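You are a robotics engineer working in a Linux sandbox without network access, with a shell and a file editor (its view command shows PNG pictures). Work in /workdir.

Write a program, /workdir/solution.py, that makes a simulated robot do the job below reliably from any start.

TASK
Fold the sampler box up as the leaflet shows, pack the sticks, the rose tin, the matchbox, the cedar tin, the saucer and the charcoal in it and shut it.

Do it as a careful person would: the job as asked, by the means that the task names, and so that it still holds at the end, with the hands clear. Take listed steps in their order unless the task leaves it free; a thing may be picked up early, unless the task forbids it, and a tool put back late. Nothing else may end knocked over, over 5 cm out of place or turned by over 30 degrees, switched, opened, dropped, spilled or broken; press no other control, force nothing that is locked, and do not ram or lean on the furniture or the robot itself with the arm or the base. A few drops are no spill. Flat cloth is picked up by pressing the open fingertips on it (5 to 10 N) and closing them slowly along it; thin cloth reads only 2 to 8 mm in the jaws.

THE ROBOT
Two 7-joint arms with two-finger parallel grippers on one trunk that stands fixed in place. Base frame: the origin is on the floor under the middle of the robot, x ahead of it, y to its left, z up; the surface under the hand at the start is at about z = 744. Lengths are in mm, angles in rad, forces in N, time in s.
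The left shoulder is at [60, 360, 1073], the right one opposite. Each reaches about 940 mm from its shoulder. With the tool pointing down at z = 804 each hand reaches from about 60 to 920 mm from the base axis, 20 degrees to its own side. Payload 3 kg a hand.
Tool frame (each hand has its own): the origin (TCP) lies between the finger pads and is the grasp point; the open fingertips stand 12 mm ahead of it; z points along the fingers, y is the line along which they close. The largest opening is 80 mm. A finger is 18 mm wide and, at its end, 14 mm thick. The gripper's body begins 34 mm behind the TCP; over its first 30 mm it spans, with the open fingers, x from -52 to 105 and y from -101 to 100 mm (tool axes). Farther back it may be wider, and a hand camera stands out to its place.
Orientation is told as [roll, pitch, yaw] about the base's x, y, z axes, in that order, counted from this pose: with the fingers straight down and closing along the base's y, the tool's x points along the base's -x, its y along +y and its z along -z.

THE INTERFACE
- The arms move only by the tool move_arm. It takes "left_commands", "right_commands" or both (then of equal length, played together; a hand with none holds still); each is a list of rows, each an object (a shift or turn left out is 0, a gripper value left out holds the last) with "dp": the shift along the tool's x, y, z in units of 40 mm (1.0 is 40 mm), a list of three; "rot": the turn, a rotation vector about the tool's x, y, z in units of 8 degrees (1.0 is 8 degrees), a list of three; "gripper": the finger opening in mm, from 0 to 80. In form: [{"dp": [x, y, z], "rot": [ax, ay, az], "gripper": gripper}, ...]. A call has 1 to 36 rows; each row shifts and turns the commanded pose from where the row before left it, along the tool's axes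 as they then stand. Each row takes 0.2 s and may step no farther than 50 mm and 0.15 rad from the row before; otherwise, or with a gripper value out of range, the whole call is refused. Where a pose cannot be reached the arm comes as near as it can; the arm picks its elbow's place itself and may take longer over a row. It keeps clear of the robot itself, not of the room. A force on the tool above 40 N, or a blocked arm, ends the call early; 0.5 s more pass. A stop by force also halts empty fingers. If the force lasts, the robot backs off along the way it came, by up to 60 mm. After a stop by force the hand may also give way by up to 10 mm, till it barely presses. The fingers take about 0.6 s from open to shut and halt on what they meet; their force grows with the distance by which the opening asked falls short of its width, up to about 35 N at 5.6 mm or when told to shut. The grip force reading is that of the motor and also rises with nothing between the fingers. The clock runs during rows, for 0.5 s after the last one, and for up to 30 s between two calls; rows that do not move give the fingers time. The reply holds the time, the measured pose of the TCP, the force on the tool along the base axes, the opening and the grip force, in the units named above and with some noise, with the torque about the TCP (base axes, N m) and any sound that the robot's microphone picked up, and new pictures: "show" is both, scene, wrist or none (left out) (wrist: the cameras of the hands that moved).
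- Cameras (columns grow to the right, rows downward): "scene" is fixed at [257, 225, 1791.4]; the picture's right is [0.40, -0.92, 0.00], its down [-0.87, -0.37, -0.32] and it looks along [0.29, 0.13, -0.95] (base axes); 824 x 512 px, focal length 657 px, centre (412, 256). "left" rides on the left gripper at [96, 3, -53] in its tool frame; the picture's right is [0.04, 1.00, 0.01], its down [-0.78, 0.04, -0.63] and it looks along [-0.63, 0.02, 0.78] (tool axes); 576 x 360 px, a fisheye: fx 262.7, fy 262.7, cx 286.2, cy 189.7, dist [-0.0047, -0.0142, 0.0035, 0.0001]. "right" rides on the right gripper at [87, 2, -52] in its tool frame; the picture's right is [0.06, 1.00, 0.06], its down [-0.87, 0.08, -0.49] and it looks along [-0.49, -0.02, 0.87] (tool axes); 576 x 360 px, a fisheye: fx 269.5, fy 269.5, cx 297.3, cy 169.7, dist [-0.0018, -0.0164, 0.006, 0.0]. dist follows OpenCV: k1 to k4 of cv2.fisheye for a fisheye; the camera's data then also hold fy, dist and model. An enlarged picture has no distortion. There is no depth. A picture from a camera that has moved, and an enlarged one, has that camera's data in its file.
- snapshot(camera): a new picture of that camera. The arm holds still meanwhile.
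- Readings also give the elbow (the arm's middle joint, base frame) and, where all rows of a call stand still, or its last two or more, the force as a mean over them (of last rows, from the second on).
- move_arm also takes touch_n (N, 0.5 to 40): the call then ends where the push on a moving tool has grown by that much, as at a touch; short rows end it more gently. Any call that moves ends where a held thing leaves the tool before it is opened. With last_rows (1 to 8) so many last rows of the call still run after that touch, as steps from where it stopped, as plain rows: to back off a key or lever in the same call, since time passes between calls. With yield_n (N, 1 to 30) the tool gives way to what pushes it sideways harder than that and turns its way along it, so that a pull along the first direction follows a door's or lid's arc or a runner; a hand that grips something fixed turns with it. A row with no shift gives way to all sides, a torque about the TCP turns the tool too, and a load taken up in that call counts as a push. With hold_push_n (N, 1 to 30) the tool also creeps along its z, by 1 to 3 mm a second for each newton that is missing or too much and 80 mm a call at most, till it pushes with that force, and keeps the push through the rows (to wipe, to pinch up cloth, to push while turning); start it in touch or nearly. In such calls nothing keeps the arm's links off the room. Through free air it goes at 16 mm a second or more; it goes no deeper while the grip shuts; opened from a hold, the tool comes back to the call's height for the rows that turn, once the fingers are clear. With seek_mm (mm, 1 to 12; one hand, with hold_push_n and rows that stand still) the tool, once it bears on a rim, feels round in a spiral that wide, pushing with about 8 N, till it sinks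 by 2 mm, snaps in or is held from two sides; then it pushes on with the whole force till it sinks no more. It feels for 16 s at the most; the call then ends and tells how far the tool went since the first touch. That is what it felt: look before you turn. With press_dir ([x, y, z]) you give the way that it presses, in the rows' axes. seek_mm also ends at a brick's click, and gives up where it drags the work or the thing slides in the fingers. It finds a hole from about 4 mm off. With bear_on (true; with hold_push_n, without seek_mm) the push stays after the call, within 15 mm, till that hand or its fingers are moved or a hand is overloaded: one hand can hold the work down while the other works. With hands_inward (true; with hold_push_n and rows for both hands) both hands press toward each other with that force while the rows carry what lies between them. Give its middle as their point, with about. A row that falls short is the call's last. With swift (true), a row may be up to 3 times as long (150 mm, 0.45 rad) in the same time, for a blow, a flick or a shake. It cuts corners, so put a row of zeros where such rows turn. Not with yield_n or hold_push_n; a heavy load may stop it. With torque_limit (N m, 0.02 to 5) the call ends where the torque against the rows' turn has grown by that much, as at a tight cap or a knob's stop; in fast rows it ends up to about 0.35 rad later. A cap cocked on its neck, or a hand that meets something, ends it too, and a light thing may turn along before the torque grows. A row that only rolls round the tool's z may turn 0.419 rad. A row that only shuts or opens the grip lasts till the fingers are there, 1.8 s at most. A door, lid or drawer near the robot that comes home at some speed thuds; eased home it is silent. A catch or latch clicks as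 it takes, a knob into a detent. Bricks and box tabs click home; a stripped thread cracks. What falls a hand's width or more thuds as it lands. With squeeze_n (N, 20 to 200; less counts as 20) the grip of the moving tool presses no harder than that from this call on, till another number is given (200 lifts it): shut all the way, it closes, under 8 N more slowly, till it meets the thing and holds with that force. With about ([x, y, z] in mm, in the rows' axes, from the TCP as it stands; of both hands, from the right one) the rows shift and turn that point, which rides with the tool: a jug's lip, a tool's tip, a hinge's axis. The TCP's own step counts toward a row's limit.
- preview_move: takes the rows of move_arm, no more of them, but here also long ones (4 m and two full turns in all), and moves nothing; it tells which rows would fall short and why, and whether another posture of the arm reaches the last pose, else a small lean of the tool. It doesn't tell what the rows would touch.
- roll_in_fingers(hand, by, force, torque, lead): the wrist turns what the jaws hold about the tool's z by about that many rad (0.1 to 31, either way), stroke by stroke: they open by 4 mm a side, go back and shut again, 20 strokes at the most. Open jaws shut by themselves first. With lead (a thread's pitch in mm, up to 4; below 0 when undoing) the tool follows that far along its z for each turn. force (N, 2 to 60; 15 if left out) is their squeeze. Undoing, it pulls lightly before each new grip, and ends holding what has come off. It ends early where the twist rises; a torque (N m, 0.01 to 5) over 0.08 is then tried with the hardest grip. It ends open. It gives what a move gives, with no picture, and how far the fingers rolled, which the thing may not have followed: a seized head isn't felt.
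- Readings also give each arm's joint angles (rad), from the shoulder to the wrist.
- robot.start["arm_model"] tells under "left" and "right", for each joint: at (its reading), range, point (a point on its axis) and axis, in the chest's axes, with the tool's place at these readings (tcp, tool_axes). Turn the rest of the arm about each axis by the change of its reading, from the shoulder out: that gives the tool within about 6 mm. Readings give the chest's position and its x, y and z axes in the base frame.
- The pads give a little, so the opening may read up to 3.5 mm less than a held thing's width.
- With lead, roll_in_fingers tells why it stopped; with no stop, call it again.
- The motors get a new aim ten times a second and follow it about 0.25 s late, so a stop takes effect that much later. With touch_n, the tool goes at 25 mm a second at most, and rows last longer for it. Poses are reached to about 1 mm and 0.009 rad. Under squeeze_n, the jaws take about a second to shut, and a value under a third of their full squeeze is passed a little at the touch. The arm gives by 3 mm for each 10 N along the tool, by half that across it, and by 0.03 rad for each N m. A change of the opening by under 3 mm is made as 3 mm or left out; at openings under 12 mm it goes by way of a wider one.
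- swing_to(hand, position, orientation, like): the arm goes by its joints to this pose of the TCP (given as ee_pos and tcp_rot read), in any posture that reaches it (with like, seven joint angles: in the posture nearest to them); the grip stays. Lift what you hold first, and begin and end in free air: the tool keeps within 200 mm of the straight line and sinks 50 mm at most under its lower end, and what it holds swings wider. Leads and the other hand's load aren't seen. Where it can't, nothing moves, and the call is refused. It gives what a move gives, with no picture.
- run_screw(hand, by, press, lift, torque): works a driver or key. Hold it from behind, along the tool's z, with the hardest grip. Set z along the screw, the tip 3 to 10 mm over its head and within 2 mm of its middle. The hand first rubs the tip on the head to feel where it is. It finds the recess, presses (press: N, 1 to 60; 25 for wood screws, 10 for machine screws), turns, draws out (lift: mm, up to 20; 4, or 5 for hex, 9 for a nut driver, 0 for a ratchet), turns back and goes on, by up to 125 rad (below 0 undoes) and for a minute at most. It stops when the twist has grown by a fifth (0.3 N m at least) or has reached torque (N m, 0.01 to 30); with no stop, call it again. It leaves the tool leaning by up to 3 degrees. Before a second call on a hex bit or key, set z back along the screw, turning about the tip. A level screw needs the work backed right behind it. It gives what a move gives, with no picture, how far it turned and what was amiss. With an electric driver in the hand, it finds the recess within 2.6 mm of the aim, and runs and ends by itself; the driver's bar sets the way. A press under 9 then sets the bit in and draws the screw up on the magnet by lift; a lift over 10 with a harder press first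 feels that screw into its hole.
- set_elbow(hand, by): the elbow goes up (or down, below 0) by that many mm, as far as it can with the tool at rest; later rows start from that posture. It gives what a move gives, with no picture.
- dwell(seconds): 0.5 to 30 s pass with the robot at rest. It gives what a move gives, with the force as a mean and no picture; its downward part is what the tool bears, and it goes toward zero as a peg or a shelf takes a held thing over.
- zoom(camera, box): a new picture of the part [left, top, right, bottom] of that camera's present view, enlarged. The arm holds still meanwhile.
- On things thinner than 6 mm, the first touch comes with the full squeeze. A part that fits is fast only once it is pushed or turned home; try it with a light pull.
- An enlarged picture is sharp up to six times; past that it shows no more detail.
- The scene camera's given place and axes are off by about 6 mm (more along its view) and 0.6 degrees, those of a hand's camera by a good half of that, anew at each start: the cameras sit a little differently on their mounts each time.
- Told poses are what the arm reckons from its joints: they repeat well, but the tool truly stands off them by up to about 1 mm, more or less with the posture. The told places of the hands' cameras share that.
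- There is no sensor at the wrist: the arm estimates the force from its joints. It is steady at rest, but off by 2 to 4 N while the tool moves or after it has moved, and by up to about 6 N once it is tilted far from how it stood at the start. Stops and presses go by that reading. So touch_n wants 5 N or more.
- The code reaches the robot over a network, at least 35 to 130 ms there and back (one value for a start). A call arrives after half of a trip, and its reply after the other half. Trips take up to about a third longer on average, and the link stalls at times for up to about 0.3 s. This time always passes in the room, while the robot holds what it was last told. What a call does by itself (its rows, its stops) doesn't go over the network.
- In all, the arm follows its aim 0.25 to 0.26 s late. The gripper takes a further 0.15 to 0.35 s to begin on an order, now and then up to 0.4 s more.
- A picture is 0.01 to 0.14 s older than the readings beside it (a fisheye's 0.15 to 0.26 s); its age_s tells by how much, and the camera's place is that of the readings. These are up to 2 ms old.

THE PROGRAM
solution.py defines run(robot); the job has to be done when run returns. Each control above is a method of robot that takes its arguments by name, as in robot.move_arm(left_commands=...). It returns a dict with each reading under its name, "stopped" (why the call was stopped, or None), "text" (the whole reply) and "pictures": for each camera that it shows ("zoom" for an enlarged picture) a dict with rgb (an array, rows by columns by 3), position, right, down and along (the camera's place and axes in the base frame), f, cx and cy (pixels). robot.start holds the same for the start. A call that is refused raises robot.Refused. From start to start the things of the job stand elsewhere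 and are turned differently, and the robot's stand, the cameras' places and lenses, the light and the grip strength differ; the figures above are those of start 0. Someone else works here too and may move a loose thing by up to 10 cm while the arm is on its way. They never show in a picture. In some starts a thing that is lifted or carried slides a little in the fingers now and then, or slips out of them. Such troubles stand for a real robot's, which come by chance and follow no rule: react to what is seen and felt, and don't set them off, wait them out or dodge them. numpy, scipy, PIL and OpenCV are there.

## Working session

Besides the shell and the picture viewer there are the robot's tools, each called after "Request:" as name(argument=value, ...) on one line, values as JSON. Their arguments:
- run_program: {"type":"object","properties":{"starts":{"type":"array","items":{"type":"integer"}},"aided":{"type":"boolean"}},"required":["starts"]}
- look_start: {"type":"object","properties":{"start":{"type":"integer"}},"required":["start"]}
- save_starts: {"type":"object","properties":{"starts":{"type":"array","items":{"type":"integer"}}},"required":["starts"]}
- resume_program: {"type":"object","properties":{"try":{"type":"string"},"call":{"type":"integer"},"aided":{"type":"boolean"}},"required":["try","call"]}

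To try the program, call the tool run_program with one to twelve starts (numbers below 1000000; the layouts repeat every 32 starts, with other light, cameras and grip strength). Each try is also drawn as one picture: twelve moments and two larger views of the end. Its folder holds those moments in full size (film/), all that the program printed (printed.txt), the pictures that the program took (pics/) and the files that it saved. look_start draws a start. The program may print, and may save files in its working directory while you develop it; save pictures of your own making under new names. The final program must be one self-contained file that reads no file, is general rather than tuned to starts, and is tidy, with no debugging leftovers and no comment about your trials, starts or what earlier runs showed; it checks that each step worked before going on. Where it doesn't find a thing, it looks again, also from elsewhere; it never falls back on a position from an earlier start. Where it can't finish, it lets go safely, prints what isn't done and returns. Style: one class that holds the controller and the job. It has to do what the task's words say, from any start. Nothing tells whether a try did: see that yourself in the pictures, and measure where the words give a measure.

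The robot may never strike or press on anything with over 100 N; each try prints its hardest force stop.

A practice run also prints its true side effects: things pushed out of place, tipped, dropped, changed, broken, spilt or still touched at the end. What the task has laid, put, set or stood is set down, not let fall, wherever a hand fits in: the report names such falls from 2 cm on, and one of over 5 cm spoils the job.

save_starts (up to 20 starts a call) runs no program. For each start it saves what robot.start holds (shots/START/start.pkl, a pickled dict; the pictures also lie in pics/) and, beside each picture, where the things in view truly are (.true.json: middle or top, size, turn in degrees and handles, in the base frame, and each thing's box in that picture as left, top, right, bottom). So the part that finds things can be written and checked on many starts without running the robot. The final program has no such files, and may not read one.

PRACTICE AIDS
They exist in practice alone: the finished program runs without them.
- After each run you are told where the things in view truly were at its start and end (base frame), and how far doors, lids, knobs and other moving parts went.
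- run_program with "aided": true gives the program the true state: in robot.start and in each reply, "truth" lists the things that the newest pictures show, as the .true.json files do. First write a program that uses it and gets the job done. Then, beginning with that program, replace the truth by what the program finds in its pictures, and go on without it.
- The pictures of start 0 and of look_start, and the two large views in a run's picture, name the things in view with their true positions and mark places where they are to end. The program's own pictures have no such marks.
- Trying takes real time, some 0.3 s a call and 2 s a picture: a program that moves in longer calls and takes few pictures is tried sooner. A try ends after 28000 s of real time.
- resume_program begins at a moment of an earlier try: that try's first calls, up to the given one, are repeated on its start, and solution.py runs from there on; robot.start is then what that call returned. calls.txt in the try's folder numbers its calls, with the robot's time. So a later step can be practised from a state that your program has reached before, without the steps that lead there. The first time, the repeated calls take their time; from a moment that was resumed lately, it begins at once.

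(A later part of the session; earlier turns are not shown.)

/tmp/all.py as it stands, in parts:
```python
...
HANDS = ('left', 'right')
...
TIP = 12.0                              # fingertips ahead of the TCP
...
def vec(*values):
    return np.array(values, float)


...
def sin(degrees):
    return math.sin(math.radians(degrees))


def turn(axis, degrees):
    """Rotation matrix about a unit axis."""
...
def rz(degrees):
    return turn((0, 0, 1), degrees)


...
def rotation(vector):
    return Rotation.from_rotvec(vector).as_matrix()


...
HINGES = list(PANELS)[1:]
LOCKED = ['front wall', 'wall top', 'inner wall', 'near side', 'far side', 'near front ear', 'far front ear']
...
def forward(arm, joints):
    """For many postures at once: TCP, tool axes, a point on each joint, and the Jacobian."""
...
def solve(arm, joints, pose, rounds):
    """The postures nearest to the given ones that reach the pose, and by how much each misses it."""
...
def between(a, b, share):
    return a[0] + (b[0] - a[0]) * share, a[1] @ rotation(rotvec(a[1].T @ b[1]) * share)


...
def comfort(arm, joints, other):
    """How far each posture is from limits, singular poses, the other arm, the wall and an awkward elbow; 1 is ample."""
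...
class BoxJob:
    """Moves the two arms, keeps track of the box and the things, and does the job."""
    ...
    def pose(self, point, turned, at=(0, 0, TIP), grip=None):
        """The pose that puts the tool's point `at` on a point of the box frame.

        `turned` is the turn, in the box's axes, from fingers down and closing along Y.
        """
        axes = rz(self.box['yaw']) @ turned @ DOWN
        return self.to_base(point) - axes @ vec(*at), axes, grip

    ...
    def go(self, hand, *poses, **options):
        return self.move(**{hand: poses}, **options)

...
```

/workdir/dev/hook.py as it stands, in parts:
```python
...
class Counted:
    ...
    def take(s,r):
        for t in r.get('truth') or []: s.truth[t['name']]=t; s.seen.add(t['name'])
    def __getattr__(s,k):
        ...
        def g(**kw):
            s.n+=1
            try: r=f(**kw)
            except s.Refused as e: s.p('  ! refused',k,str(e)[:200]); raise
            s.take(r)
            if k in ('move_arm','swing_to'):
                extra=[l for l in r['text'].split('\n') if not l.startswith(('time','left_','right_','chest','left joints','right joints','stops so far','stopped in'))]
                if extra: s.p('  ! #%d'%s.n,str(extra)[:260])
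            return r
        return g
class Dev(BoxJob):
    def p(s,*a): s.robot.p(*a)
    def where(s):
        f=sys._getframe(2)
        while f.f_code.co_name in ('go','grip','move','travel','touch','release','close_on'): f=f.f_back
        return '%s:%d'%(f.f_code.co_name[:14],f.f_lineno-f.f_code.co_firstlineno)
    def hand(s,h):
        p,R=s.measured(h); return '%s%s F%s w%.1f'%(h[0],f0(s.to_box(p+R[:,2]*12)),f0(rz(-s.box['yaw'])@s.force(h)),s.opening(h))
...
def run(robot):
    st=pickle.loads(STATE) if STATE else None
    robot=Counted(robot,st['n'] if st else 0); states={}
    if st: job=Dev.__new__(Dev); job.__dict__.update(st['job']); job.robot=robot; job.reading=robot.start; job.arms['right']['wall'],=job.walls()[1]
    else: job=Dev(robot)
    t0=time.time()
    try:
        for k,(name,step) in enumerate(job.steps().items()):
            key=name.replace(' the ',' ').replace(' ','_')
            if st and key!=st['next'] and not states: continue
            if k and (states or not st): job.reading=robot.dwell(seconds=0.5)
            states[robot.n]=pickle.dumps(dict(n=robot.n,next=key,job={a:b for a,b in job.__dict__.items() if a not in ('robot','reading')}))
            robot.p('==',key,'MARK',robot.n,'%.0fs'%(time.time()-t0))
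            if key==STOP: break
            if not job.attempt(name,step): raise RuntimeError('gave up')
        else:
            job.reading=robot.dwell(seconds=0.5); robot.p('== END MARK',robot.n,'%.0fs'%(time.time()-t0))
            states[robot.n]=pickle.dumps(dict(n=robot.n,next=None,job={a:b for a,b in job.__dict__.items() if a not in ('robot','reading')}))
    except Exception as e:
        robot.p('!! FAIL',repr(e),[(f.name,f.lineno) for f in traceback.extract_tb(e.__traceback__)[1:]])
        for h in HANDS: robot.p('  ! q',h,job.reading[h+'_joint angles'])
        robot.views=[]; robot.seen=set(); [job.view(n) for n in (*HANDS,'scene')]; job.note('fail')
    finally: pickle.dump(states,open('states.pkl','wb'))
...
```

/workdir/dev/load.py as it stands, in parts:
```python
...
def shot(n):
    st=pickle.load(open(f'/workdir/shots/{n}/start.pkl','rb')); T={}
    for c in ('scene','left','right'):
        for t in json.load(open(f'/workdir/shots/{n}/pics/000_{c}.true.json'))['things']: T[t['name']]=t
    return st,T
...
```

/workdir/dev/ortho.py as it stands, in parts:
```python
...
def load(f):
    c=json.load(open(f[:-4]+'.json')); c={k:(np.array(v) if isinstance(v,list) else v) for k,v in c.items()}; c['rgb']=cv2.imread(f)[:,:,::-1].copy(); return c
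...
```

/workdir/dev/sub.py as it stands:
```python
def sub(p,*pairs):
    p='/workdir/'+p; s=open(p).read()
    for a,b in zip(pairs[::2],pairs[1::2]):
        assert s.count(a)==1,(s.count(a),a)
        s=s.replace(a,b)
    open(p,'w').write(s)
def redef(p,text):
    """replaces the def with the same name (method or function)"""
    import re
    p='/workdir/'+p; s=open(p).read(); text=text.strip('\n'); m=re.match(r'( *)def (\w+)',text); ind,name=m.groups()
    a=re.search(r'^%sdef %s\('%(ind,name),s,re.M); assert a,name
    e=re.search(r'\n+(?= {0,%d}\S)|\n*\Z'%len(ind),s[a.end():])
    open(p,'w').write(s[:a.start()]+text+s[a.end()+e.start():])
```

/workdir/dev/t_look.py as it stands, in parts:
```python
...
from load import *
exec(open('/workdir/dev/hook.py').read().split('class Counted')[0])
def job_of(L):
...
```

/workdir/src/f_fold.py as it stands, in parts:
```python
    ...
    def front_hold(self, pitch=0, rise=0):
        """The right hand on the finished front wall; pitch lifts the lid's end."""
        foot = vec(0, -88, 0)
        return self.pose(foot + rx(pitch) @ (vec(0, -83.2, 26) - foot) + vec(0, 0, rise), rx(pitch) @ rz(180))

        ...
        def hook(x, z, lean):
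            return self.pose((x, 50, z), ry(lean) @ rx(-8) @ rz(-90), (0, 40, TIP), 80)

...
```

```bash
cd /workdir && cat src/c_arm.py
```

```text
# ---------------------------------------------------------------------------------------------
# Arms
# ---------------------------------------------------------------------------------------------

ARM_LENGTH = 719.0                      # shoulder to wrist, stretched
WRIST_BACK, WRIST_ASIDE = 207.0, 88.0   # the wrist's place behind and beside the TCP


def arm_of(start, hand):
    """The arm's model in the base frame, with a cautious guess of where the wall on the right is."""
    model = start['arm_model'][hand]
    chest, axes = vec(*start['chest position']), np.array(start['chest axes'])
    axis = np.array(model['axis']) @ axes
    return dict(at=vec(*model['at']), range=np.array(model['range']), point=np.array(model['point']) @ axes + chest,
                axis=axis / np.linalg.norm(axis, axis=1, keepdims=True), tcp=vec(*model['tcp']) @ axes + chest,
                tool=(np.array(model['tool_axes']) @ axes).T, side=1 if hand == 'left' else -1, wall=vec(0, 1, 0, -590))


def forward(arm, joints):
    """For many postures at once: TCP, tool axes, a point on each joint, and the Jacobian."""
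    axes, shift = np.tile(np.eye(3), (len(joints), 1, 1)), np.zeros((len(joints), 3))
    points, spins = [], []
    for point, axis, angle in zip(arm['point'], arm['axis'], (joints - arm['at']).T):
        points.append(axes @ point + shift)
        spins.append(axes @ axis)
        axes = axes @ rotation(np.outer(angle, axis))
        shift = points[-1] - axes @ point
    tcp, points, spins = axes @ arm['tcp'] + shift, np.stack(points, 1), np.stack(spins, 1)
    jacobian = np.concatenate([np.cross(spins, tcp[:, None] - points) / 1000, spins], 2).transpose(0, 2, 1)
    return tcp, axes @ arm['tool'], points, jacobian


def solve(arm, joints, pose, rounds):
    """The postures nearest to the given ones that reach the pose, and by how much each misses it."""
    for _ in range(rounds):
        tcp, axes, _, jacobian = forward(arm, joints)
        miss = np.concatenate([(pose[0] - tcp) / 1000, rotvec(pose[1] @ axes.transpose(0, 2, 1))], 1)
        back = jacobian.transpose(0, 2, 1)
        step = (back @ np.linalg.solve(jacobian @ back + 1e-5 * np.eye(6), miss[..., None]))[..., 0]
        joints = np.clip(joints + step / np.maximum(abs(step).max(1, keepdims=True) / 0.3, 1), *arm['range'].T)
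    return joints, abs(miss).max(1)


def between(a, b, share):
    return a[0] + (b[0] - a[0]) * share, a[1] @ rotation(rotvec(a[1].T @ b[1]) * share)


def backed(pose, distance, grip=None):
    """The pose drawn back along the fingers."""
    return pose[0] - distance * pose[1][:, 2], pose[1], grip


def raised(pose, height, grip=None):
    return pose[0] + vec(0, 0, height), pose[1], grip


def steps_between(a, b, stride, twist):
    angle = math.degrees(np.linalg.norm(rotvec(a[1].T @ b[1])))
    return max(1, math.ceil(np.linalg.norm(b[0] - a[0]) / stride), math.ceil(angle / twist))


def balls(arm, joints, also=None):
    """Middles and radii of balls that stand for the forearm, the wrist and the hand, the last `also` at another pose."""
    tcp, axes, points, jacobian = forward(arm, joints)
    elbow, wrist = points[:, 3], points[:, 4]
    forearm, motor = arm['side'] * jacobian[:, 3:, 4], -arm['side'] * jacobian[:, 3:, 5]
    parts = [(elbow + 60 * jacobian[:, 3:, 3], 66), (elbow - 60 * jacobian[:, 3:, 3], 66), (wrist + 280 * forearm, 62),
             (wrist + 190 * forearm + 30 * motor, 55), (wrist + 90 * forearm + 85 * motor, 38), (wrist + 80 * motor, 55), (wrist, 55)]
    hands = [(tcp, axes)] + ([(also[0][None], also[1][None])] if also else [])
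    parts += [(tcp + axes @ vec(*at), radius) for tcp, axes in hands for at, radius in (
        ((0, 0, -250), 50), ((0, 0, -200), 46), ((0, 0, -150), 46), ((0, 72, -65), 34), ((0, -72, -65), 34),
        ((-10, 0, -75), 44), ((92, 0, -65), 28), ((0, 0, -10), 25))]
    return np.stack([middle for middle, _ in parts], 1), vec(*[radius for _, radius in parts])


def clearance(ours, theirs):
    """The least gap between either forearm and the other arm with its hand."""
    gaps = np.linalg.norm(ours[0][:, :, None] - theirs[0][:, None], axis=-1) - ours[1][:, None] - theirs[1]
    return np.minimum(gaps[:, :7].min((1, 2)), gaps[:, :, :7].min((1, 2)))


def off_wall(arm, joints, count=None):
    """How well each posture keeps its first `count` balls off the wall on the right; 1 is ample."""
    middles, radii = balls(arm, joints)
    return ((middles @ arm['wall'][:3] - arm['wall'][3] - radii)[:, :count].min(1) - 20) / 30


def comfort(arm, joints, other):
    """How far each posture is from limits, singular poses, the other arm, the wall and an awkward elbow; 1 is ample."""
    _, _, points, jacobian = forward(arm, joints)
    elbow = points[:, 3] - arm['point'][0]
    return np.min([np.minimum(joints - arm['range'][:, 0], arm['range'][:, 1] - joints).min(1) / 0.35,
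                   np.linalg.svd(jacobian, compute_uv=False)[:, -1] / 0.07,
                   (clearance(balls(arm, joints), other) - 25) / 50 if other else np.ones(len(joints)),
                   off_wall(arm, joints, 10), (elbow[:, 2] + 130) / 120, (elbow[:, 0] + 260) / 60], 0)


def good_postures(arm, now, poses, other=None):
    """Postures at the first pose from which the arm can follow all the poses, with their comfort, the best first."""
    toward = poses[0][0] - arm['point'][0]
    bearing = -arm['side'] * math.atan2(toward[1], toward[0])
    seeds = [now] + [(bearing + swivel, lean, -swivel, 2.0, 0.5 * swivel * lean, 1.0, roll)
                     for swivel in np.arange(-1.8, 1.9, 0.3) for lean in (-0.4, 0.3, 0.8) for roll in (-2.4, 0.8)]
    first, miss = solve(arm, np.array(seeds), poses[0], 30)
    first = first[miss < 1e-3]
    if not len(first):
        return []
    joints, worst = first, comfort(arm, first, other)
    for share in (0.3, 0.5, 0.7):
        worst = np.minimum(worst, off_wall(arm, now + share * (first - now)) + 0.3)
    for a, b in zip(poses, poses[1:]):
        count = steps_between(a, b, 30, 8)
        for k in range(count):
            joints, miss = solve(arm, joints, between(a, b, (k + 1) / count), 3)
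            worst = np.minimum(worst, comfort(arm, joints, other) - 100 * miss)
    start = forward(arm, now[None])[0]
    bulge = np.linalg.norm(forward(arm, (first + now) / 2)[0] - (start + poses[0][0]) / 2, axis=1)
    outward = balls(arm, joints)[0][:, 1:6, 1].mean(1) * arm['side']
    score = np.minimum(worst, 1) - np.maximum(bulge - 50, 0) / 60 + outward / 400 - 0.03 * abs(first - now).max(1)
    return [(first[k], worst[k]) for k in np.argsort(-score) if worst[k] > 0.05]


def spare_reach(arm, pose):
    offset = pose[0] - WRIST_BACK * pose[1][:, 2] - arm['point'][0]
    along = offset @ pose[1][:, 2]
    return ARM_LENGTH - math.hypot(math.sqrt(offset @ offset - along ** 2) - WRIST_ASIDE, along)


def lattice(xs, ys, zs):
    return np.stack(np.meshgrid(xs, ys, zs), -1).reshape(-1, 3).astype(float)


def finger_points(pose, opening):
    half = np.vstack([lattice((-9, 0, 9), opening / 2 + vec(0, 14), (TIP, 0)),
                      lattice((-10, 10), opening / 2 + vec(12, 26), (-20, -32))])
    return pose[0] + np.vstack([half, half * (1, -1, 1)]) @ pose[1].T


BODY_POINTS = np.vstack([lattice((-30, 0, 30), range(-100, 101, 10), (-34, -65, -100)),
                         lattice((-52,), (-40, 0, 40), (-35, -100)),
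                         lattice((60, 85, 110), (-35, 0, 35), (-45, -100)),
                         lattice((-70, 0, 70), (-70, 0, 70), (-170, -260))])


def hand_solids(pose, opening):
    """Blocks that enclose a hand and its wrist."""
    gap = opening / 2
    return [placed(solid, *pose) for solid in (
        block(-12, 12, gap - 2, gap + 30, -36, 15), block(-12, 12, -gap - 30, 2 - gap, -36, 15),
        block(-56, 36, -105, 105, -130, -31), block(30, 125, -40, 40, -110, -35), block(-75, 75, -75, 75, -330, -100))]
```

```bash
cd /workdir && grep '! q' runs/082_start9/log.txt; dev/py <<'E'
from load import *
st,T=shot(9); print(np.array(st['arm_model']['left']['range']).round(2).tolist())
E
grep -h 'stand_up:31' runs/08[12]*/log.txt | cut -c1-120 | awk 'NR%2==0' | head -20;  sed -n '/== fold_near_wing/,/== fold_flap/p' runs/082_start11/log.txt | cut -c1-250 | sed -n '20,48p'; dev/fits 082_start11 3 530 280 082_start9:274
```

```text
  ! q left [-2.543, -0.637, 2.819, 2.086, -2.759, -0.567, 1.435]
  ! q right [-0.346, 0.6, 0.792, 2.395, -0.984, 0.499, -1.737]
[[-2.86, 2.86], [-1.73, 1.73], [-2.86, 2.86], [0.1, 3.04], [-2.86, 2.86], [-0.58, 3.12], [-3.65, 2.08]]
    m #233 stand_up:31 l[-40 227 6] F[-3 5 21] w36.7 r[1 -83 22] F[-1 -2 12] w9.5 c257
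    m #277 stand_up:31 l[-41 227 6] F[-0 0 5] w36.4 c245
    m #237 stand_up:31 l[41 227 6] F[-1 1 14] w35.4 r[1 -83 25] F[-3 -7 18] w9.4 c191
    m #246 stand_up:31 l[41 228 6] F[-1 3 22] w35.3 r[1 -83 24] F[0 -6 13] w9.6 c221
    m #272 stand_up:31 l[40 228 6] F[-3 0 13] w35.4 r[1 -83 26] F[-3 -2 16] w9.7 c225
    m #244 stand_up:31 l[40 227 6] F[-0 6 18] w36.1 r[1 -84 25] F[-3 -4 15] w9.5 c234
    m #224 stand_up:31 l[41 228 6] F[-0 2 16] w36.3 r[0 -82 25] F[1 -6 17] w9.7 c211
    m #274 stand_up:31 l[41 227 6] F[-1 -0 17] w35.4 r[1 -82 25] F[-3 -3 11] w9.6 c216
    m #256 stand_up:31 l[40 228 6] F[-2 1 18] w35.3 r[1 -83 24] F[-1 -4 15] w9.4 c219
    m #282 let_go:7 r[1 -84 24] F[-1 -0 1] w49.5 c249
    m #283 let_go:9 r[1 -84 69] F[-1 1 0] w49.5 c240
!! SETBACK the right hand fell short [('let_go', 1834), ('go', 937), ('move', 913)]
  L #286 setback  err[2.3 -0.6 0.1] y-1.0 lid=4 NWg=1(90)
    m #287 let_go:9 r[1 -84 114] F[-0 -1 -0] w49.5 c233
    m #288 let_go:9 l[-38 227 94] F[-1 -1 1] w36.3 c233
    m #289 review:5 l[-39 227 256] F[-0 -1 -0] w36.3 c227
    m #290 travel l[-20 230 270] F[-1 -0 1] w36.3 [-1.3 1.0 1.8 2.3 -1.0 1.3 -0.5] [213 576 1265]
    m #291 review:5 r[1 -83 258] F[-1 -1 0] w49.5 c218
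    m #292 travel r[-20 -110 270] F[-0 -0 0] w49.5 [-0.6 0.1 1.0 2.2 -0.1 0.9 -1.1] [148 -333 1386]
    m #293 review:6 l[-20 230 270] F[-1 -0 1] w80.0 r[-20 -110 270] F[-0 -0 1] w80.0 c224
  L #295 review:7 0.78 mv[2 -1 -1] err[0.2 0.1 0.1] y0.1 flap=3(0) FBE=88?
    m #296 travel r[1 -83 88] F[-1 0 0] w80.0 [-0.4 0.7 0.9 2.1 -0.8 0.7 -2.2] [303 -392 1288]
    m #297 pinch:5 r[-0 -83 61] F[-2 -1 2] w33.2 c255
    m #298 pinch:6 r[0 -83 26] F[-2 -1 1] w33.2 c267
    m #299 pinch:8 r[0 -83 26] F[-2 -1 2] w9.5 c268
    m #300 shift_tray:7 r[0 -83 26] F[-2 -1 2] w9.5 c268
    m #301 shift_tray:9 r[-0 -83 26] F[-0 -1 1] w9.5 c268
    m #302 shift_tray:10 r[-0 -83 26] F[-2 -1 9] w9.5 c268
  L #304 shift_tray:11 0.79 mv[1 -0 -0] err[-0.8 -0.0 0.1] y0.0 IW=90(93)
    m #305 travel l[-83 229 110] F[1 -2 2] w80.0 [-1.2 0.9 1.4 2.5 -1.3 1.0 -0.3] [233 571 1252]
    m #306 stand_up:22 l[-97 228 90] F[0 -1 1] w80.0 r[0 -86 26] F[-1 1 1] w9.5 c262
    m #307 stand_up:23 l[-96 228 22] F[1 -0 2] w80.0 c266
    m #308 stand_up:24 l[-69 228 23] F[-2 -2 2] w80.0 c263
    m #309 stand_up:25 r[1 -83 26] F[-7 -4 20] w9.5 c243
    m #310 stand_up:26 l[-68 227 9] F[-5 3 10] w79.5 r[1 -83 26] F[-5 -3 16] w9.5 c249
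    m #311 stand_up:29 l[-62 227 14] F[-7 3 12] w69.2 r[1 -83 25] F[-5 -5 19] w9.5 c250
    m #312 stand_up:29 l[-55 228 17] F[-6 3 12] w58.6 r[1 -83 25] F[-5 -4 18] w9.5 c237
    m #313 stand_up:29 l[-49 228 17] F[-6 2 13] w44.9 r[1 -83 25] F[-5 -4 16] w9.5 c228
```

View /workdir/out/a.png

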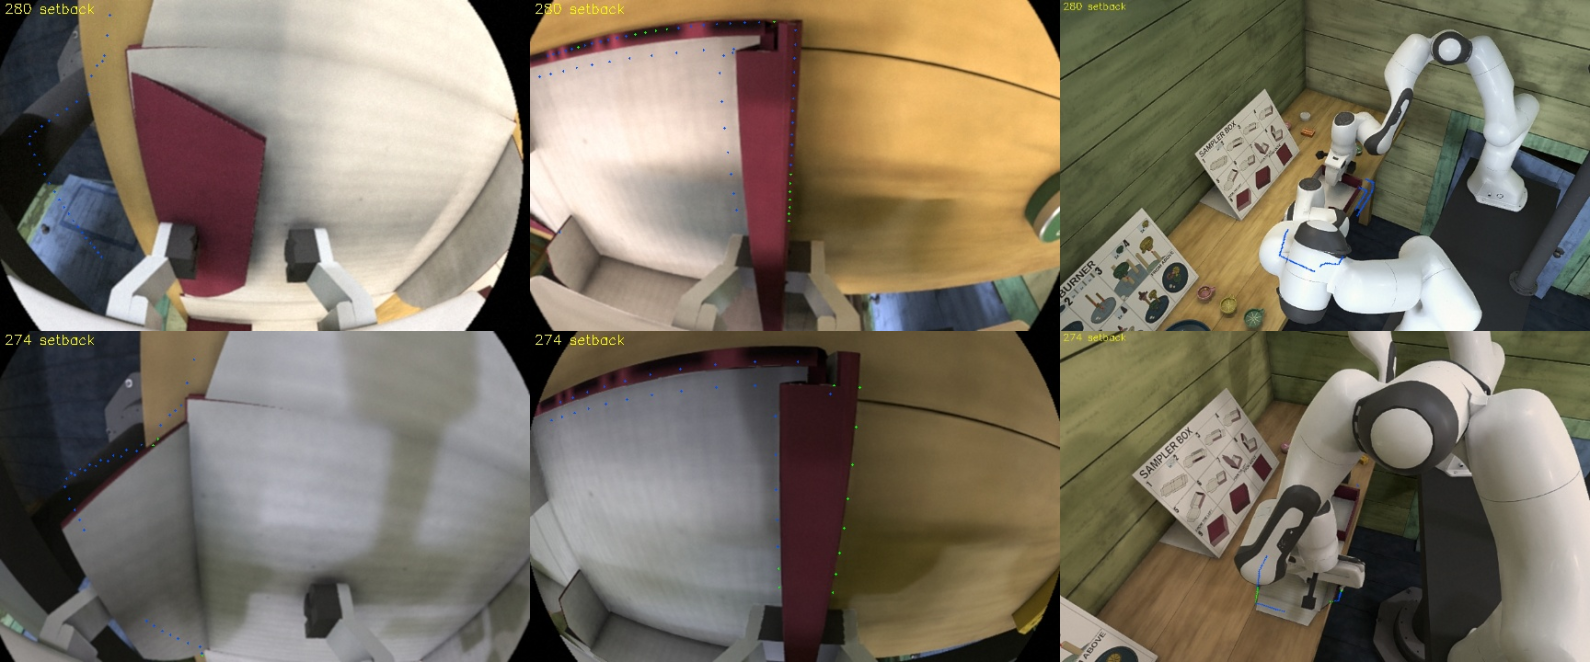

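```bash
cd /workdir && sed -n '264,272p' runs/082_start9/calls.txt; sed -n '266,274p' runs/082_start11/calls.txt; dev/py <<'E'
from load import *
S=pickle.load(open('/workdir/runs/082_start9/states.pkl','rb')); st=pickle.loads(S[259]); j=BoxJob.__new__(BoxJob); j.__dict__.update(st['job'])
hinge=vec(-82.2,228,0); outward=vec(-1,0,0); yaw=-90; sign=round(outward@rz(yaw)[:,1])
def fork(out, z, lean, opening=80, finger=-1):
    return j.pose(hinge + out * outward + vec(0, 0, z), turn(np.cross((0, 0, 1), outward), lean) @ rz(yaw),(0, finger * sign * opening / 2, TIP), opening)
P=[fork(-40,110,0),fork(-24,100,14),fork(-24,70,18),fork(-24,35,18),fork(-52,35,18),fork(-52,20,9),fork(-53,4,0),fork(-54,-1,-8),fork(-55,0,-15,68),fork(-55,3,-25,36)]
q=np.array([[-1.4,1.0,1.6,2.7,-1.3,1.0,-0.5]]); arm=j.arms['left']; q,_=solve(arm,q,P[0],20)
np.set_printoptions(precision=2)
for a,b in zip(P,P[1:]):
    for k in range(10): q,m=solve(arm,q,between(a,b,(k+1)/10),3)
    print(q[0],comfort(arm,q,None),b[0].round())
E
```

```text
264 402.2 s snapshot
265 403.9 s swing_to
266 406.4 s move_arm
267 407.9 s move_arm
268 409.5 s move_arm
269 410.9 s move_arm
270 413.6 s move_arm
271 415.4 s move_arm
272 415.4 s snapshot
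266 405.4 s snapshot
267 407.3 s swing_to
268 409.1 s move_arm
269 410.5 s move_arm
270 412.2 s move_arm
271 413.6 s move_arm
272 415.9 s move_arm
273 417.7 s move_arm
274 419.3 s move_arm
[-1.42  0.91  1.51  2.82 -1.69  0.86 -0.18] [0.61] [391. 217. 848.]
[-1.32  0.92  1.35  2.81 -1.94  0.84 -0.02] [0.65] [391. 218. 815.]
[-1.22  0.97  1.2   2.77 -2.07  0.86  0.04] [0.78] [391. 218. 780.]
[-1.18  1.    1.19  2.69 -2.03  0.85 -0.  ] [0.99] [419. 214. 780.]
[-1.14  1.01  1.18  2.63 -1.8   0.87 -0.17] [1.] [419. 214. 771.]
[-1.09  1.05  1.16  2.56 -1.59  0.92 -0.32] [1.] [421. 214. 762.]
[-1.06  1.08  1.18  2.49 -1.4   1.01 -0.44] [1.] [424. 214. 762.]
[-1.02  1.12  1.19  2.41 -1.25  1.11 -0.54] [1.] [434. 213. 766.]
[-0.93  1.17  1.19  2.24 -1.07  1.27 -0.65] [1.] [452. 210. 767.]
```

```bash
cd /workdir && dev/py <<'E'
from sub import *
sub('dev/hook.py',"""            try: r=f(**kw)
""","""            pre=s.__dict__.get('last',s.start)
            try: r=f(**kw)
""","""            s.take(r)
            if k in ('move_arm','swing_to'):
""","""            s.take(r)
            if 'left_joint angles' in r: s.last=r
            if k=='move_arm' and 'arms' in s.__dict__ and not r['stopped']:
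                for h in HANDS:
                    rows=kw.get(h+'_commands')
                    if not rows: continue
                    arm=s.arms[h]; q=vec(*pre[h+'_joint angles'])[None]; p,R=[a[0] for a in forward(arm,q)[:2]]
                    for row in rows:
                        p=p+R@vec(*row['dp'])*40; R=R@rotation(np.radians(8*vec(*row['rot'])))
                        if any(row['dp']) or any(row['rot']): q=solve(arm,q,(p,R),2)[0]
                    if abs(q[0]-r[h+'_joint angles']).max()>0.12: s.p('  ! DRIFT #%d'%s.n,h[0],pre[h+'_joint angles'],'pred',q[0].round(2).tolist(),'got',r[h+'_joint angles'])
            if k in ('move_arm','swing_to'):
""","    t0=time.time()\n    try:\n        for k,(name","    t0=time.time(); robot.arms=job.arms; job.__dict__.setdefault('loose',[n for n in HINGES if n not in LOCKED])\n    try:\n        for k,(name")
E
MF=0 STOP=fold_flap dev/build 082_start9 259 && echo ok
```

```text
ok
```

Request:
resume_program(try="082_start9", call=259, aided=true)

```text
start 9: the program ran to its end; ended at 425 s after 19 calls; force stops 0; side effects: sampler front is still touched; sampler inner is still touched; picture: runs/083_start9/film.png
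truly, at the start (base frame, mm): sampler box middle [525.0, -27.0, 747.0], turned 8.0 degrees; sticks middle [404.0, -314.0, 755.0], turned 143.0 degrees; sampler box inside top [525.0, -25.0, 748.0], turned 8.0 degrees; rose tin middle [652.0, -306.0, 756.0], turned -127.0 degrees; matchbox middle [519.0, -284.0, 753.0], turned 70.0 degrees; cedar tin middle [501.0, -432.0, 756.0], turned -30.0 degrees; saucer middle [560.0, -361.0, 753.0], turned 144.0 degrees; charcoal middle [610.0, -452.0, 755.0], turned 124.0 degrees; sampler box left side middle [415.0, -42.0, 747.0], turned to 0.0 degrees (shut 90.0, open 0.0); sampler box front wall middle [540.0, -137.0, 747.0], turned to -0.0 degrees (shut 90.0, open 0.0); sampler box back wall middle [510.0, 83.0, 747.0], turned to -0.0 degrees (shut 90.0, open 0.0); sampler box left front ear middle [430.0, -153.0, 747.0], turned to -0.0 degrees (shut 90.0, open 0.0); sampler box left back ear middle [400.0, 68.0, 747.0], turned to 0.0 degrees (shut 90.0, open 0.0); sampler box wall top middle [544.0, -165.0, 747.0], turned to -0.0 degrees (shut 90.0, open 0.0); sampler box right side middle [635.0, -12.0, 747.0], turned to 0.0 degrees (shut 90.0, open 0.0); sampler box inner wall middle [547.0, -192.0, 747.0], turned to 0.0 degrees (shut 90.0, open 0.0)
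truly, at the end (base frame, mm): sampler box middle [465.0, -20.0, 747.0], turned -8.0 degrees; sticks middle [404.0, -314.0, 755.0], turned 143.0 degrees; sampler box inside top [466.0, -18.0, 748.0], turned -8.0 degrees; rose tin middle [652.0, -306.0, 756.0], turned -127.0 degrees; matchbox middle [519.0, -284.0, 753.0], turned 70.0 degrees; saucer middle [560.0, -361.0, 753.0], turned 144.0 degrees; charcoal middle [610.0, -452.0, 755.0], turned 124.0 degrees; sampler box inner wall middle [454.0, -99.0, 772.0], turned to 91.0 degrees (shut 90.0, open 0.0); sampler box front wall middle [453.0, -105.0, 771.0], turned to 90.1 degrees (shut 90.0, open 0.0); sampler box wall top middle [454.0, -102.0, 796.0], turned to 89.6 degrees (shut 90.0, open 0.0); sampler box left front ear middle [396.0, -94.0, 772.0], turned to 89.7 degrees (shut 90.0, open 0.0); sampler box right front ear middle [510.0, -110.0, 772.0], turned to 89.7 degrees (shut 90.0, open 0.0); sampler box left lid wing middle [416.0, 209.0, 770.0], turned to 90.6 degrees (shut 90.0, open 0.0); sampler box left side middle [379.0, -7.0, 771.0], turned to 89.2 degrees (shut 90.0, open 0.0); sampler box right side middle [551.0, -32.0, 771.0], turned to 89.2 degrees (shut 90.0, open 0.0); sampler box lid middle [496.0, 195.0, 751.0], turned to 2.8 degrees (shut 90.0, open 0.0)
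truly, parts that move: sampler box left side turns from 90 (shut) to 0 (open) degrees: 0 at the start, 0 to 133 on the way, 89.2 at the end; sampler box front wall turns from 90 (shut) to 0 (open) degrees: -0 at the start, -0.2 to 90.8 on the way, 90.1 at the end; sampler box back wall turns from 90 (shut) to 0 (open) degrees: -0 at the start, -2.5 to 86.3 on the way, -0 at the end; sampler box left front ear turns from 90 (shut) to 0 (open) degrees: -0 at the start, -0.5 to 108.6 on the way, 89.7 at the end; sampler box left back ear turns from 90 (shut) to 0 (open) degrees: 0 at the start, 0 to 90.4 on the way, 90.3 at the end; sampler box wall top turns from 90 (shut) to 0 (open) degrees: -0 at the start, -0.1 to 98.9 on the way, 89.6 at the end; sampler box right side turns from 90 (shut) to 0 (open) degrees: 0 at the start, 0 to 130.8 on the way, 89.2 at the end; sampler box inner wall turns from 90 (shut) to 0 (open) degrees: 0 at the start, 0 to 108.3 on the way, 91 at the end
```

```bash
cd /workdir && M=1 T=22 dev/lg 1
```

```text
#### runs/083_start9
== fold_near_wing MARK 259 0s
    m #260 shift_tray:7 r[1 -84 26] F[1 -1 1] w9.4 c243
    m #261 shift_tray:9 r[0 -84 26] F[1 -1 2] w9.4 c240
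    m #262 shift_tray:10 r[1 -83 24] F[-0 -3 11] w9.4 c241
  L #264 shift_tray:11 0.92 mv[2 -1 0] err[-0.9 0.2 -0.1] y-0.5 FW=90 WT=90 IW=90 lid=4? NS=90 NFE=90 NBE=90? FS=90 FFE=90 FBE=92? FWg=91
    m #265 travel l[-82 228 110] F[-2 -1 2] w35.3 [-1.4 1.0 1.6 2.7 -1.3 1.0 -0.5] [196 601 1246]
  ! DRIFT #266 l [-1.36, 0.988, 1.559, 2.677, -1.292, 1.049, -0.459] pred [-1.43, 0.92, 1.5, 2.82, -1.69, 0.87, -0.2] got [-1.417, 0.796, 1.503, 2.817, -1.658, 0.749, -0.195]
    m #266 stand_up:22 l[-97 228 91] F[0 0 1] w79.4 r[-0 -86 26] F[-0 -1 2] w9.4 c307
    m #267 stand_up:23 l[-97 228 23] F[-1 0 1] w79.4 c305
    m #268 stand_up:24 l[-68 228 23] F[-2 -1 2] w79.4 c295
    m #269 stand_up:25 r[0 -83 24] F[-4 -4 16] w9.4 c284
    m #270 stand_up:26 l[-68 229 8] F[-5 7 13] w79.4 r[1 -83 24] F[-0 -4 16] w9.4 c260
    m #271 stand_up:29 l[-60 230 13] F[-3 3 11] w67.5 r[1 -83 24] F[-0 -4 15] w9.4 c244
    m #272 stand_up:29 l[-54 229 17] F[-3 5 15] w58.4 r[1 -83 24] F[-1 -4 15] w9.4 c229
    m #273 stand_up:29 l[-48 229 17] F[-5 6 16] w45.8 r[1 -83 24] F[-1 -4 16] w9.4 c222
    m #274 stand_up:29 l[-44 229 15] F[-4 5 16] w36.8 r[1 -83 24] F[-1 -4 15] w9.4 c220
    m #275 stand_up:31 l[-39 227 6] F[-2 0 21] w36.4 r[1 -83 24] F[-0 -3 14] w9.4 c265
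    m #276 stand_up:32 l[-55 228 121] F[-1 -2 2] w36.4 r[1 -83 23] F[-1 -3 15] w9.4 c278
  L #277 stand_up:35 0.88 mv[2 0 -1] err[0.2 -0.6 -0.1] y0.3 lid=3 NWg=91
== fold_flap MARK 278 42s
```

```bash
cd /workdir && dev/py <<'E'
import pickle
b=pickle.load(open('/workdir/runs/082_start9/look264.pkl','rb'))['box']; b={k:float(v) for k,v in b.items()}
open('/workdir/dev/x.py','w').write('''
def exp(s,*a):
    s.box=%r
    hinge=vec(-82.2,228,0); outward=vec(-1,0,0); yaw=-90; sign=round(outward@rz(yaw)[:,1])
    def fork(out, z, lean, opening=80, finger=-1):
        return s.pose(hinge + out * outward + vec(0, 0, z), turn(np.cross((0, 0, 1), outward), lean) @ rz(yaw),(0, finger * sign * opening / 2, TIP), opening)
    s.aim['left']=fork(-52,35,18)[:2]; s.jaws['left']=80; s.aim['right']=s.front_hold(rise=-8)[:2]
    q=lambda: s.p('  ! q',s.reading['left_joint angles'],s.reading['time'])
    q()
    s.go('left', fork(-52, 20, 9), fork(-53, 4, 0), fork(-54, -1, -8), stride=4, hold=1); q()
    s.p(s.reading['text'][-600:])
    s.go('left', fork(-55, -3 - 14 * sin(-15), -15, 68), stride=2, twist=2); q()
Dev.stand_up=exp
'''%b)
E
X=dev/x.py MF=0 STOP=fold_flap dev/build 082_start9 259 && echo ok
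```

```text
ok
```

Request:
resume_program(try="082_start9", call=269)

```text
start 9: the program ran to its end; ended at 414 s after 7 calls; force stops 1, the hardest at 40 N; side effects: sampler front is still touched; sampler inner is still touched; sampler lid is still touched; sampler left dust is still touched; picture: runs/084_start9/film.png
truly, at the start (base frame, mm): sampler box middle [525.0, -27.0, 747.0], turned 8.0 degrees; sticks middle [404.0, -314.0, 755.0], turned 143.0 degrees; sampler box inside top [525.0, -25.0, 748.0], turned 8.0 degrees; rose tin middle [652.0, -306.0, 756.0], turned -127.0 degrees; matchbox middle [519.0, -284.0, 753.0], turned 70.0 degrees; cedar tin middle [501.0, -432.0, 756.0], turned -30.0 degrees; saucer middle [560.0, -361.0, 753.0], turned 144.0 degrees; charcoal middle [610.0, -452.0, 755.0], turned 124.0 degrees; sampler box left side middle [415.0, -42.0, 747.0], turned to 0.0 degrees (shut 90.0, open 0.0); sampler box front wall middle [540.0, -137.0, 747.0], turned to -0.0 degrees (shut 90.0, open 0.0); sampler box back wall middle [510.0, 83.0, 747.0], turned to -0.0 degrees (shut 90.0, open 0.0); sampler box left front ear middle [430.0, -153.0, 747.0], turned to -0.0 degrees (shut 90.0, open 0.0); sampler box left back ear middle [400.0, 68.0, 747.0], turned to 0.0 degrees (shut 90.0, open 0.0); sampler box wall top middle [544.0, -165.0, 747.0], turned to -0.0 degrees (shut 90.0, open 0.0); sampler box right side middle [635.0, -12.0, 747.0], turned to 0.0 degrees (shut 90.0, open 0.0); sampler box inner wall middle [547.0, -192.0, 747.0], turned to 0.0 degrees (shut 90.0, open 0.0)
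truly, at the end (base frame, mm): sampler box middle [464.0, -19.0, 747.0], turned -7.0 degrees; sticks middle [404.0, -314.0, 755.0], turned 143.0 degrees; sampler box inside top [464.0, -18.0, 749.0], turned -7.0 degrees; rose tin middle [652.0, -306.0, 756.0], turned -127.0 degrees; saucer middle [560.0, -361.0, 753.0], turned 144.0 degrees; charcoal middle [610.0, -452.0, 755.0], turned 124.0 degrees; sampler box inner wall middle [453.0, -99.0, 772.0], turned to 91.0 degrees (shut 90.0, open 0.0); sampler box front wall middle [453.0, -105.0, 772.0], turned to 89.7 degrees (shut 90.0, open 0.0); sampler box wall top middle [453.0, -102.0, 796.0], turned to 89.6 degrees (shut 90.0, open 0.0); sampler box left lid wing middle [395.0, 212.0, 758.0], turned to 32.3 degrees (shut 90.0, open 0.0); sampler box right front ear middle [510.0, -110.0, 772.0], turned to 89.6 degrees (shut 90.0, open 0.0); sampler box lid middle [491.0, 196.0, 747.0], turned to 0.1 degrees (shut 90.0, open 0.0); sampler box lid flap middle [504.0, 297.0, 748.0], turned to 0.4 degrees (shut 90.0, open 0.0); sampler box left side middle [378.0, -8.0, 772.0], turned to 89.2 degrees (shut 90.0, open 0.0); sampler box right side middle [550.0, -31.0, 771.0], turned to 89.2 degrees (shut 90.0, open 0.0); sampler box back wall middle [478.0, 91.0, 747.0], turned to -0.0 degrees (shut 90.0, open 0.0)
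truly, parts that move: sampler box left side turns from 90 (shut) to 0 (open) degrees: 0 at the start, 0 to 89.2 on the way, 89.2 at the end; sampler box front wall turns from 90 (shut) to 0 (open) degrees: -0 at the start, -0 to 90.2 on the way, 89.7 at the end; sampler box back wall turns from 90 (shut) to 0 (open) degrees: -0 at the start, -0 to -0 on the way, -0 at the end; sampler box left front ear turns from 90 (shut) to 0 (open) degrees: -0 at the start, -0 to -0 on the way, -0 at the end; sampler box left back ear turns from 90 (shut) to 0 (open) degrees: 0 at the start, 0 to 0 on the way, 0 at the end; sampler box wall top turns from 90 (shut) to 0 (open) degrees: -0 at the start, -0 to 89.6 on the way, 89.6 at the end; sampler box right side turns from 90 (shut) to 0 (open) degrees: 0 at the start, 0 to 89.2 on the way, 89.2 at the end; sampler box inner wall turns from 90 (shut) to 0 (open) degrees: 0 at the start, 0 to 91 on the way, 91 at the end
fold the near wing stopped in row 7 (left hand): the force on the tool passed its limit at 40 N (the readings are from after the stop); the commanded pose is now the measured one
```

```bash
cd /workdir && M=1 T=32 dev/lg 1 | grep -v -E '^(right_|chest)'
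```

```text
#### runs/084_start9
== fold_near_wing MARK 259 0s
  ! q [-1.99, -0.527, 2.281, 2.787, -0.766, -0.442, -0.515] 410.9
    m #260 exp:8 l[-72 228 3] F[-1 -2 1] w80.1 c233
!! SETBACK stopped in row 7 (left hand): the force on the tool passed its limit at 40 N (the readings are from after the stop); the commanded pose is now the mea [('go', 937), ('move', 913)]
  L #263 setback  FW=90? WT=90? IW=90? lid=4? NS=90? NFE=90? NBE=90? FS=90? FFE=90? FBE=93? FWg=91?
!! FAIL RuntimeError('dev stop') [('attempt', 1847), ('report', 1984)]
  ! q left [-2.227, -0.7, 2.423, 2.253, -2.152, -0.529, 0.853]
  ! q right [-0.351, 0.6, 0.798, 2.395, -0.979, 0.506, -1.747]
  L #266 fail 
fold the near wing stopped in row 7 (left hand): the force on the tool passed its limit at 40 N (the readings are from after the stop); the commanded pose is now the measured one
```

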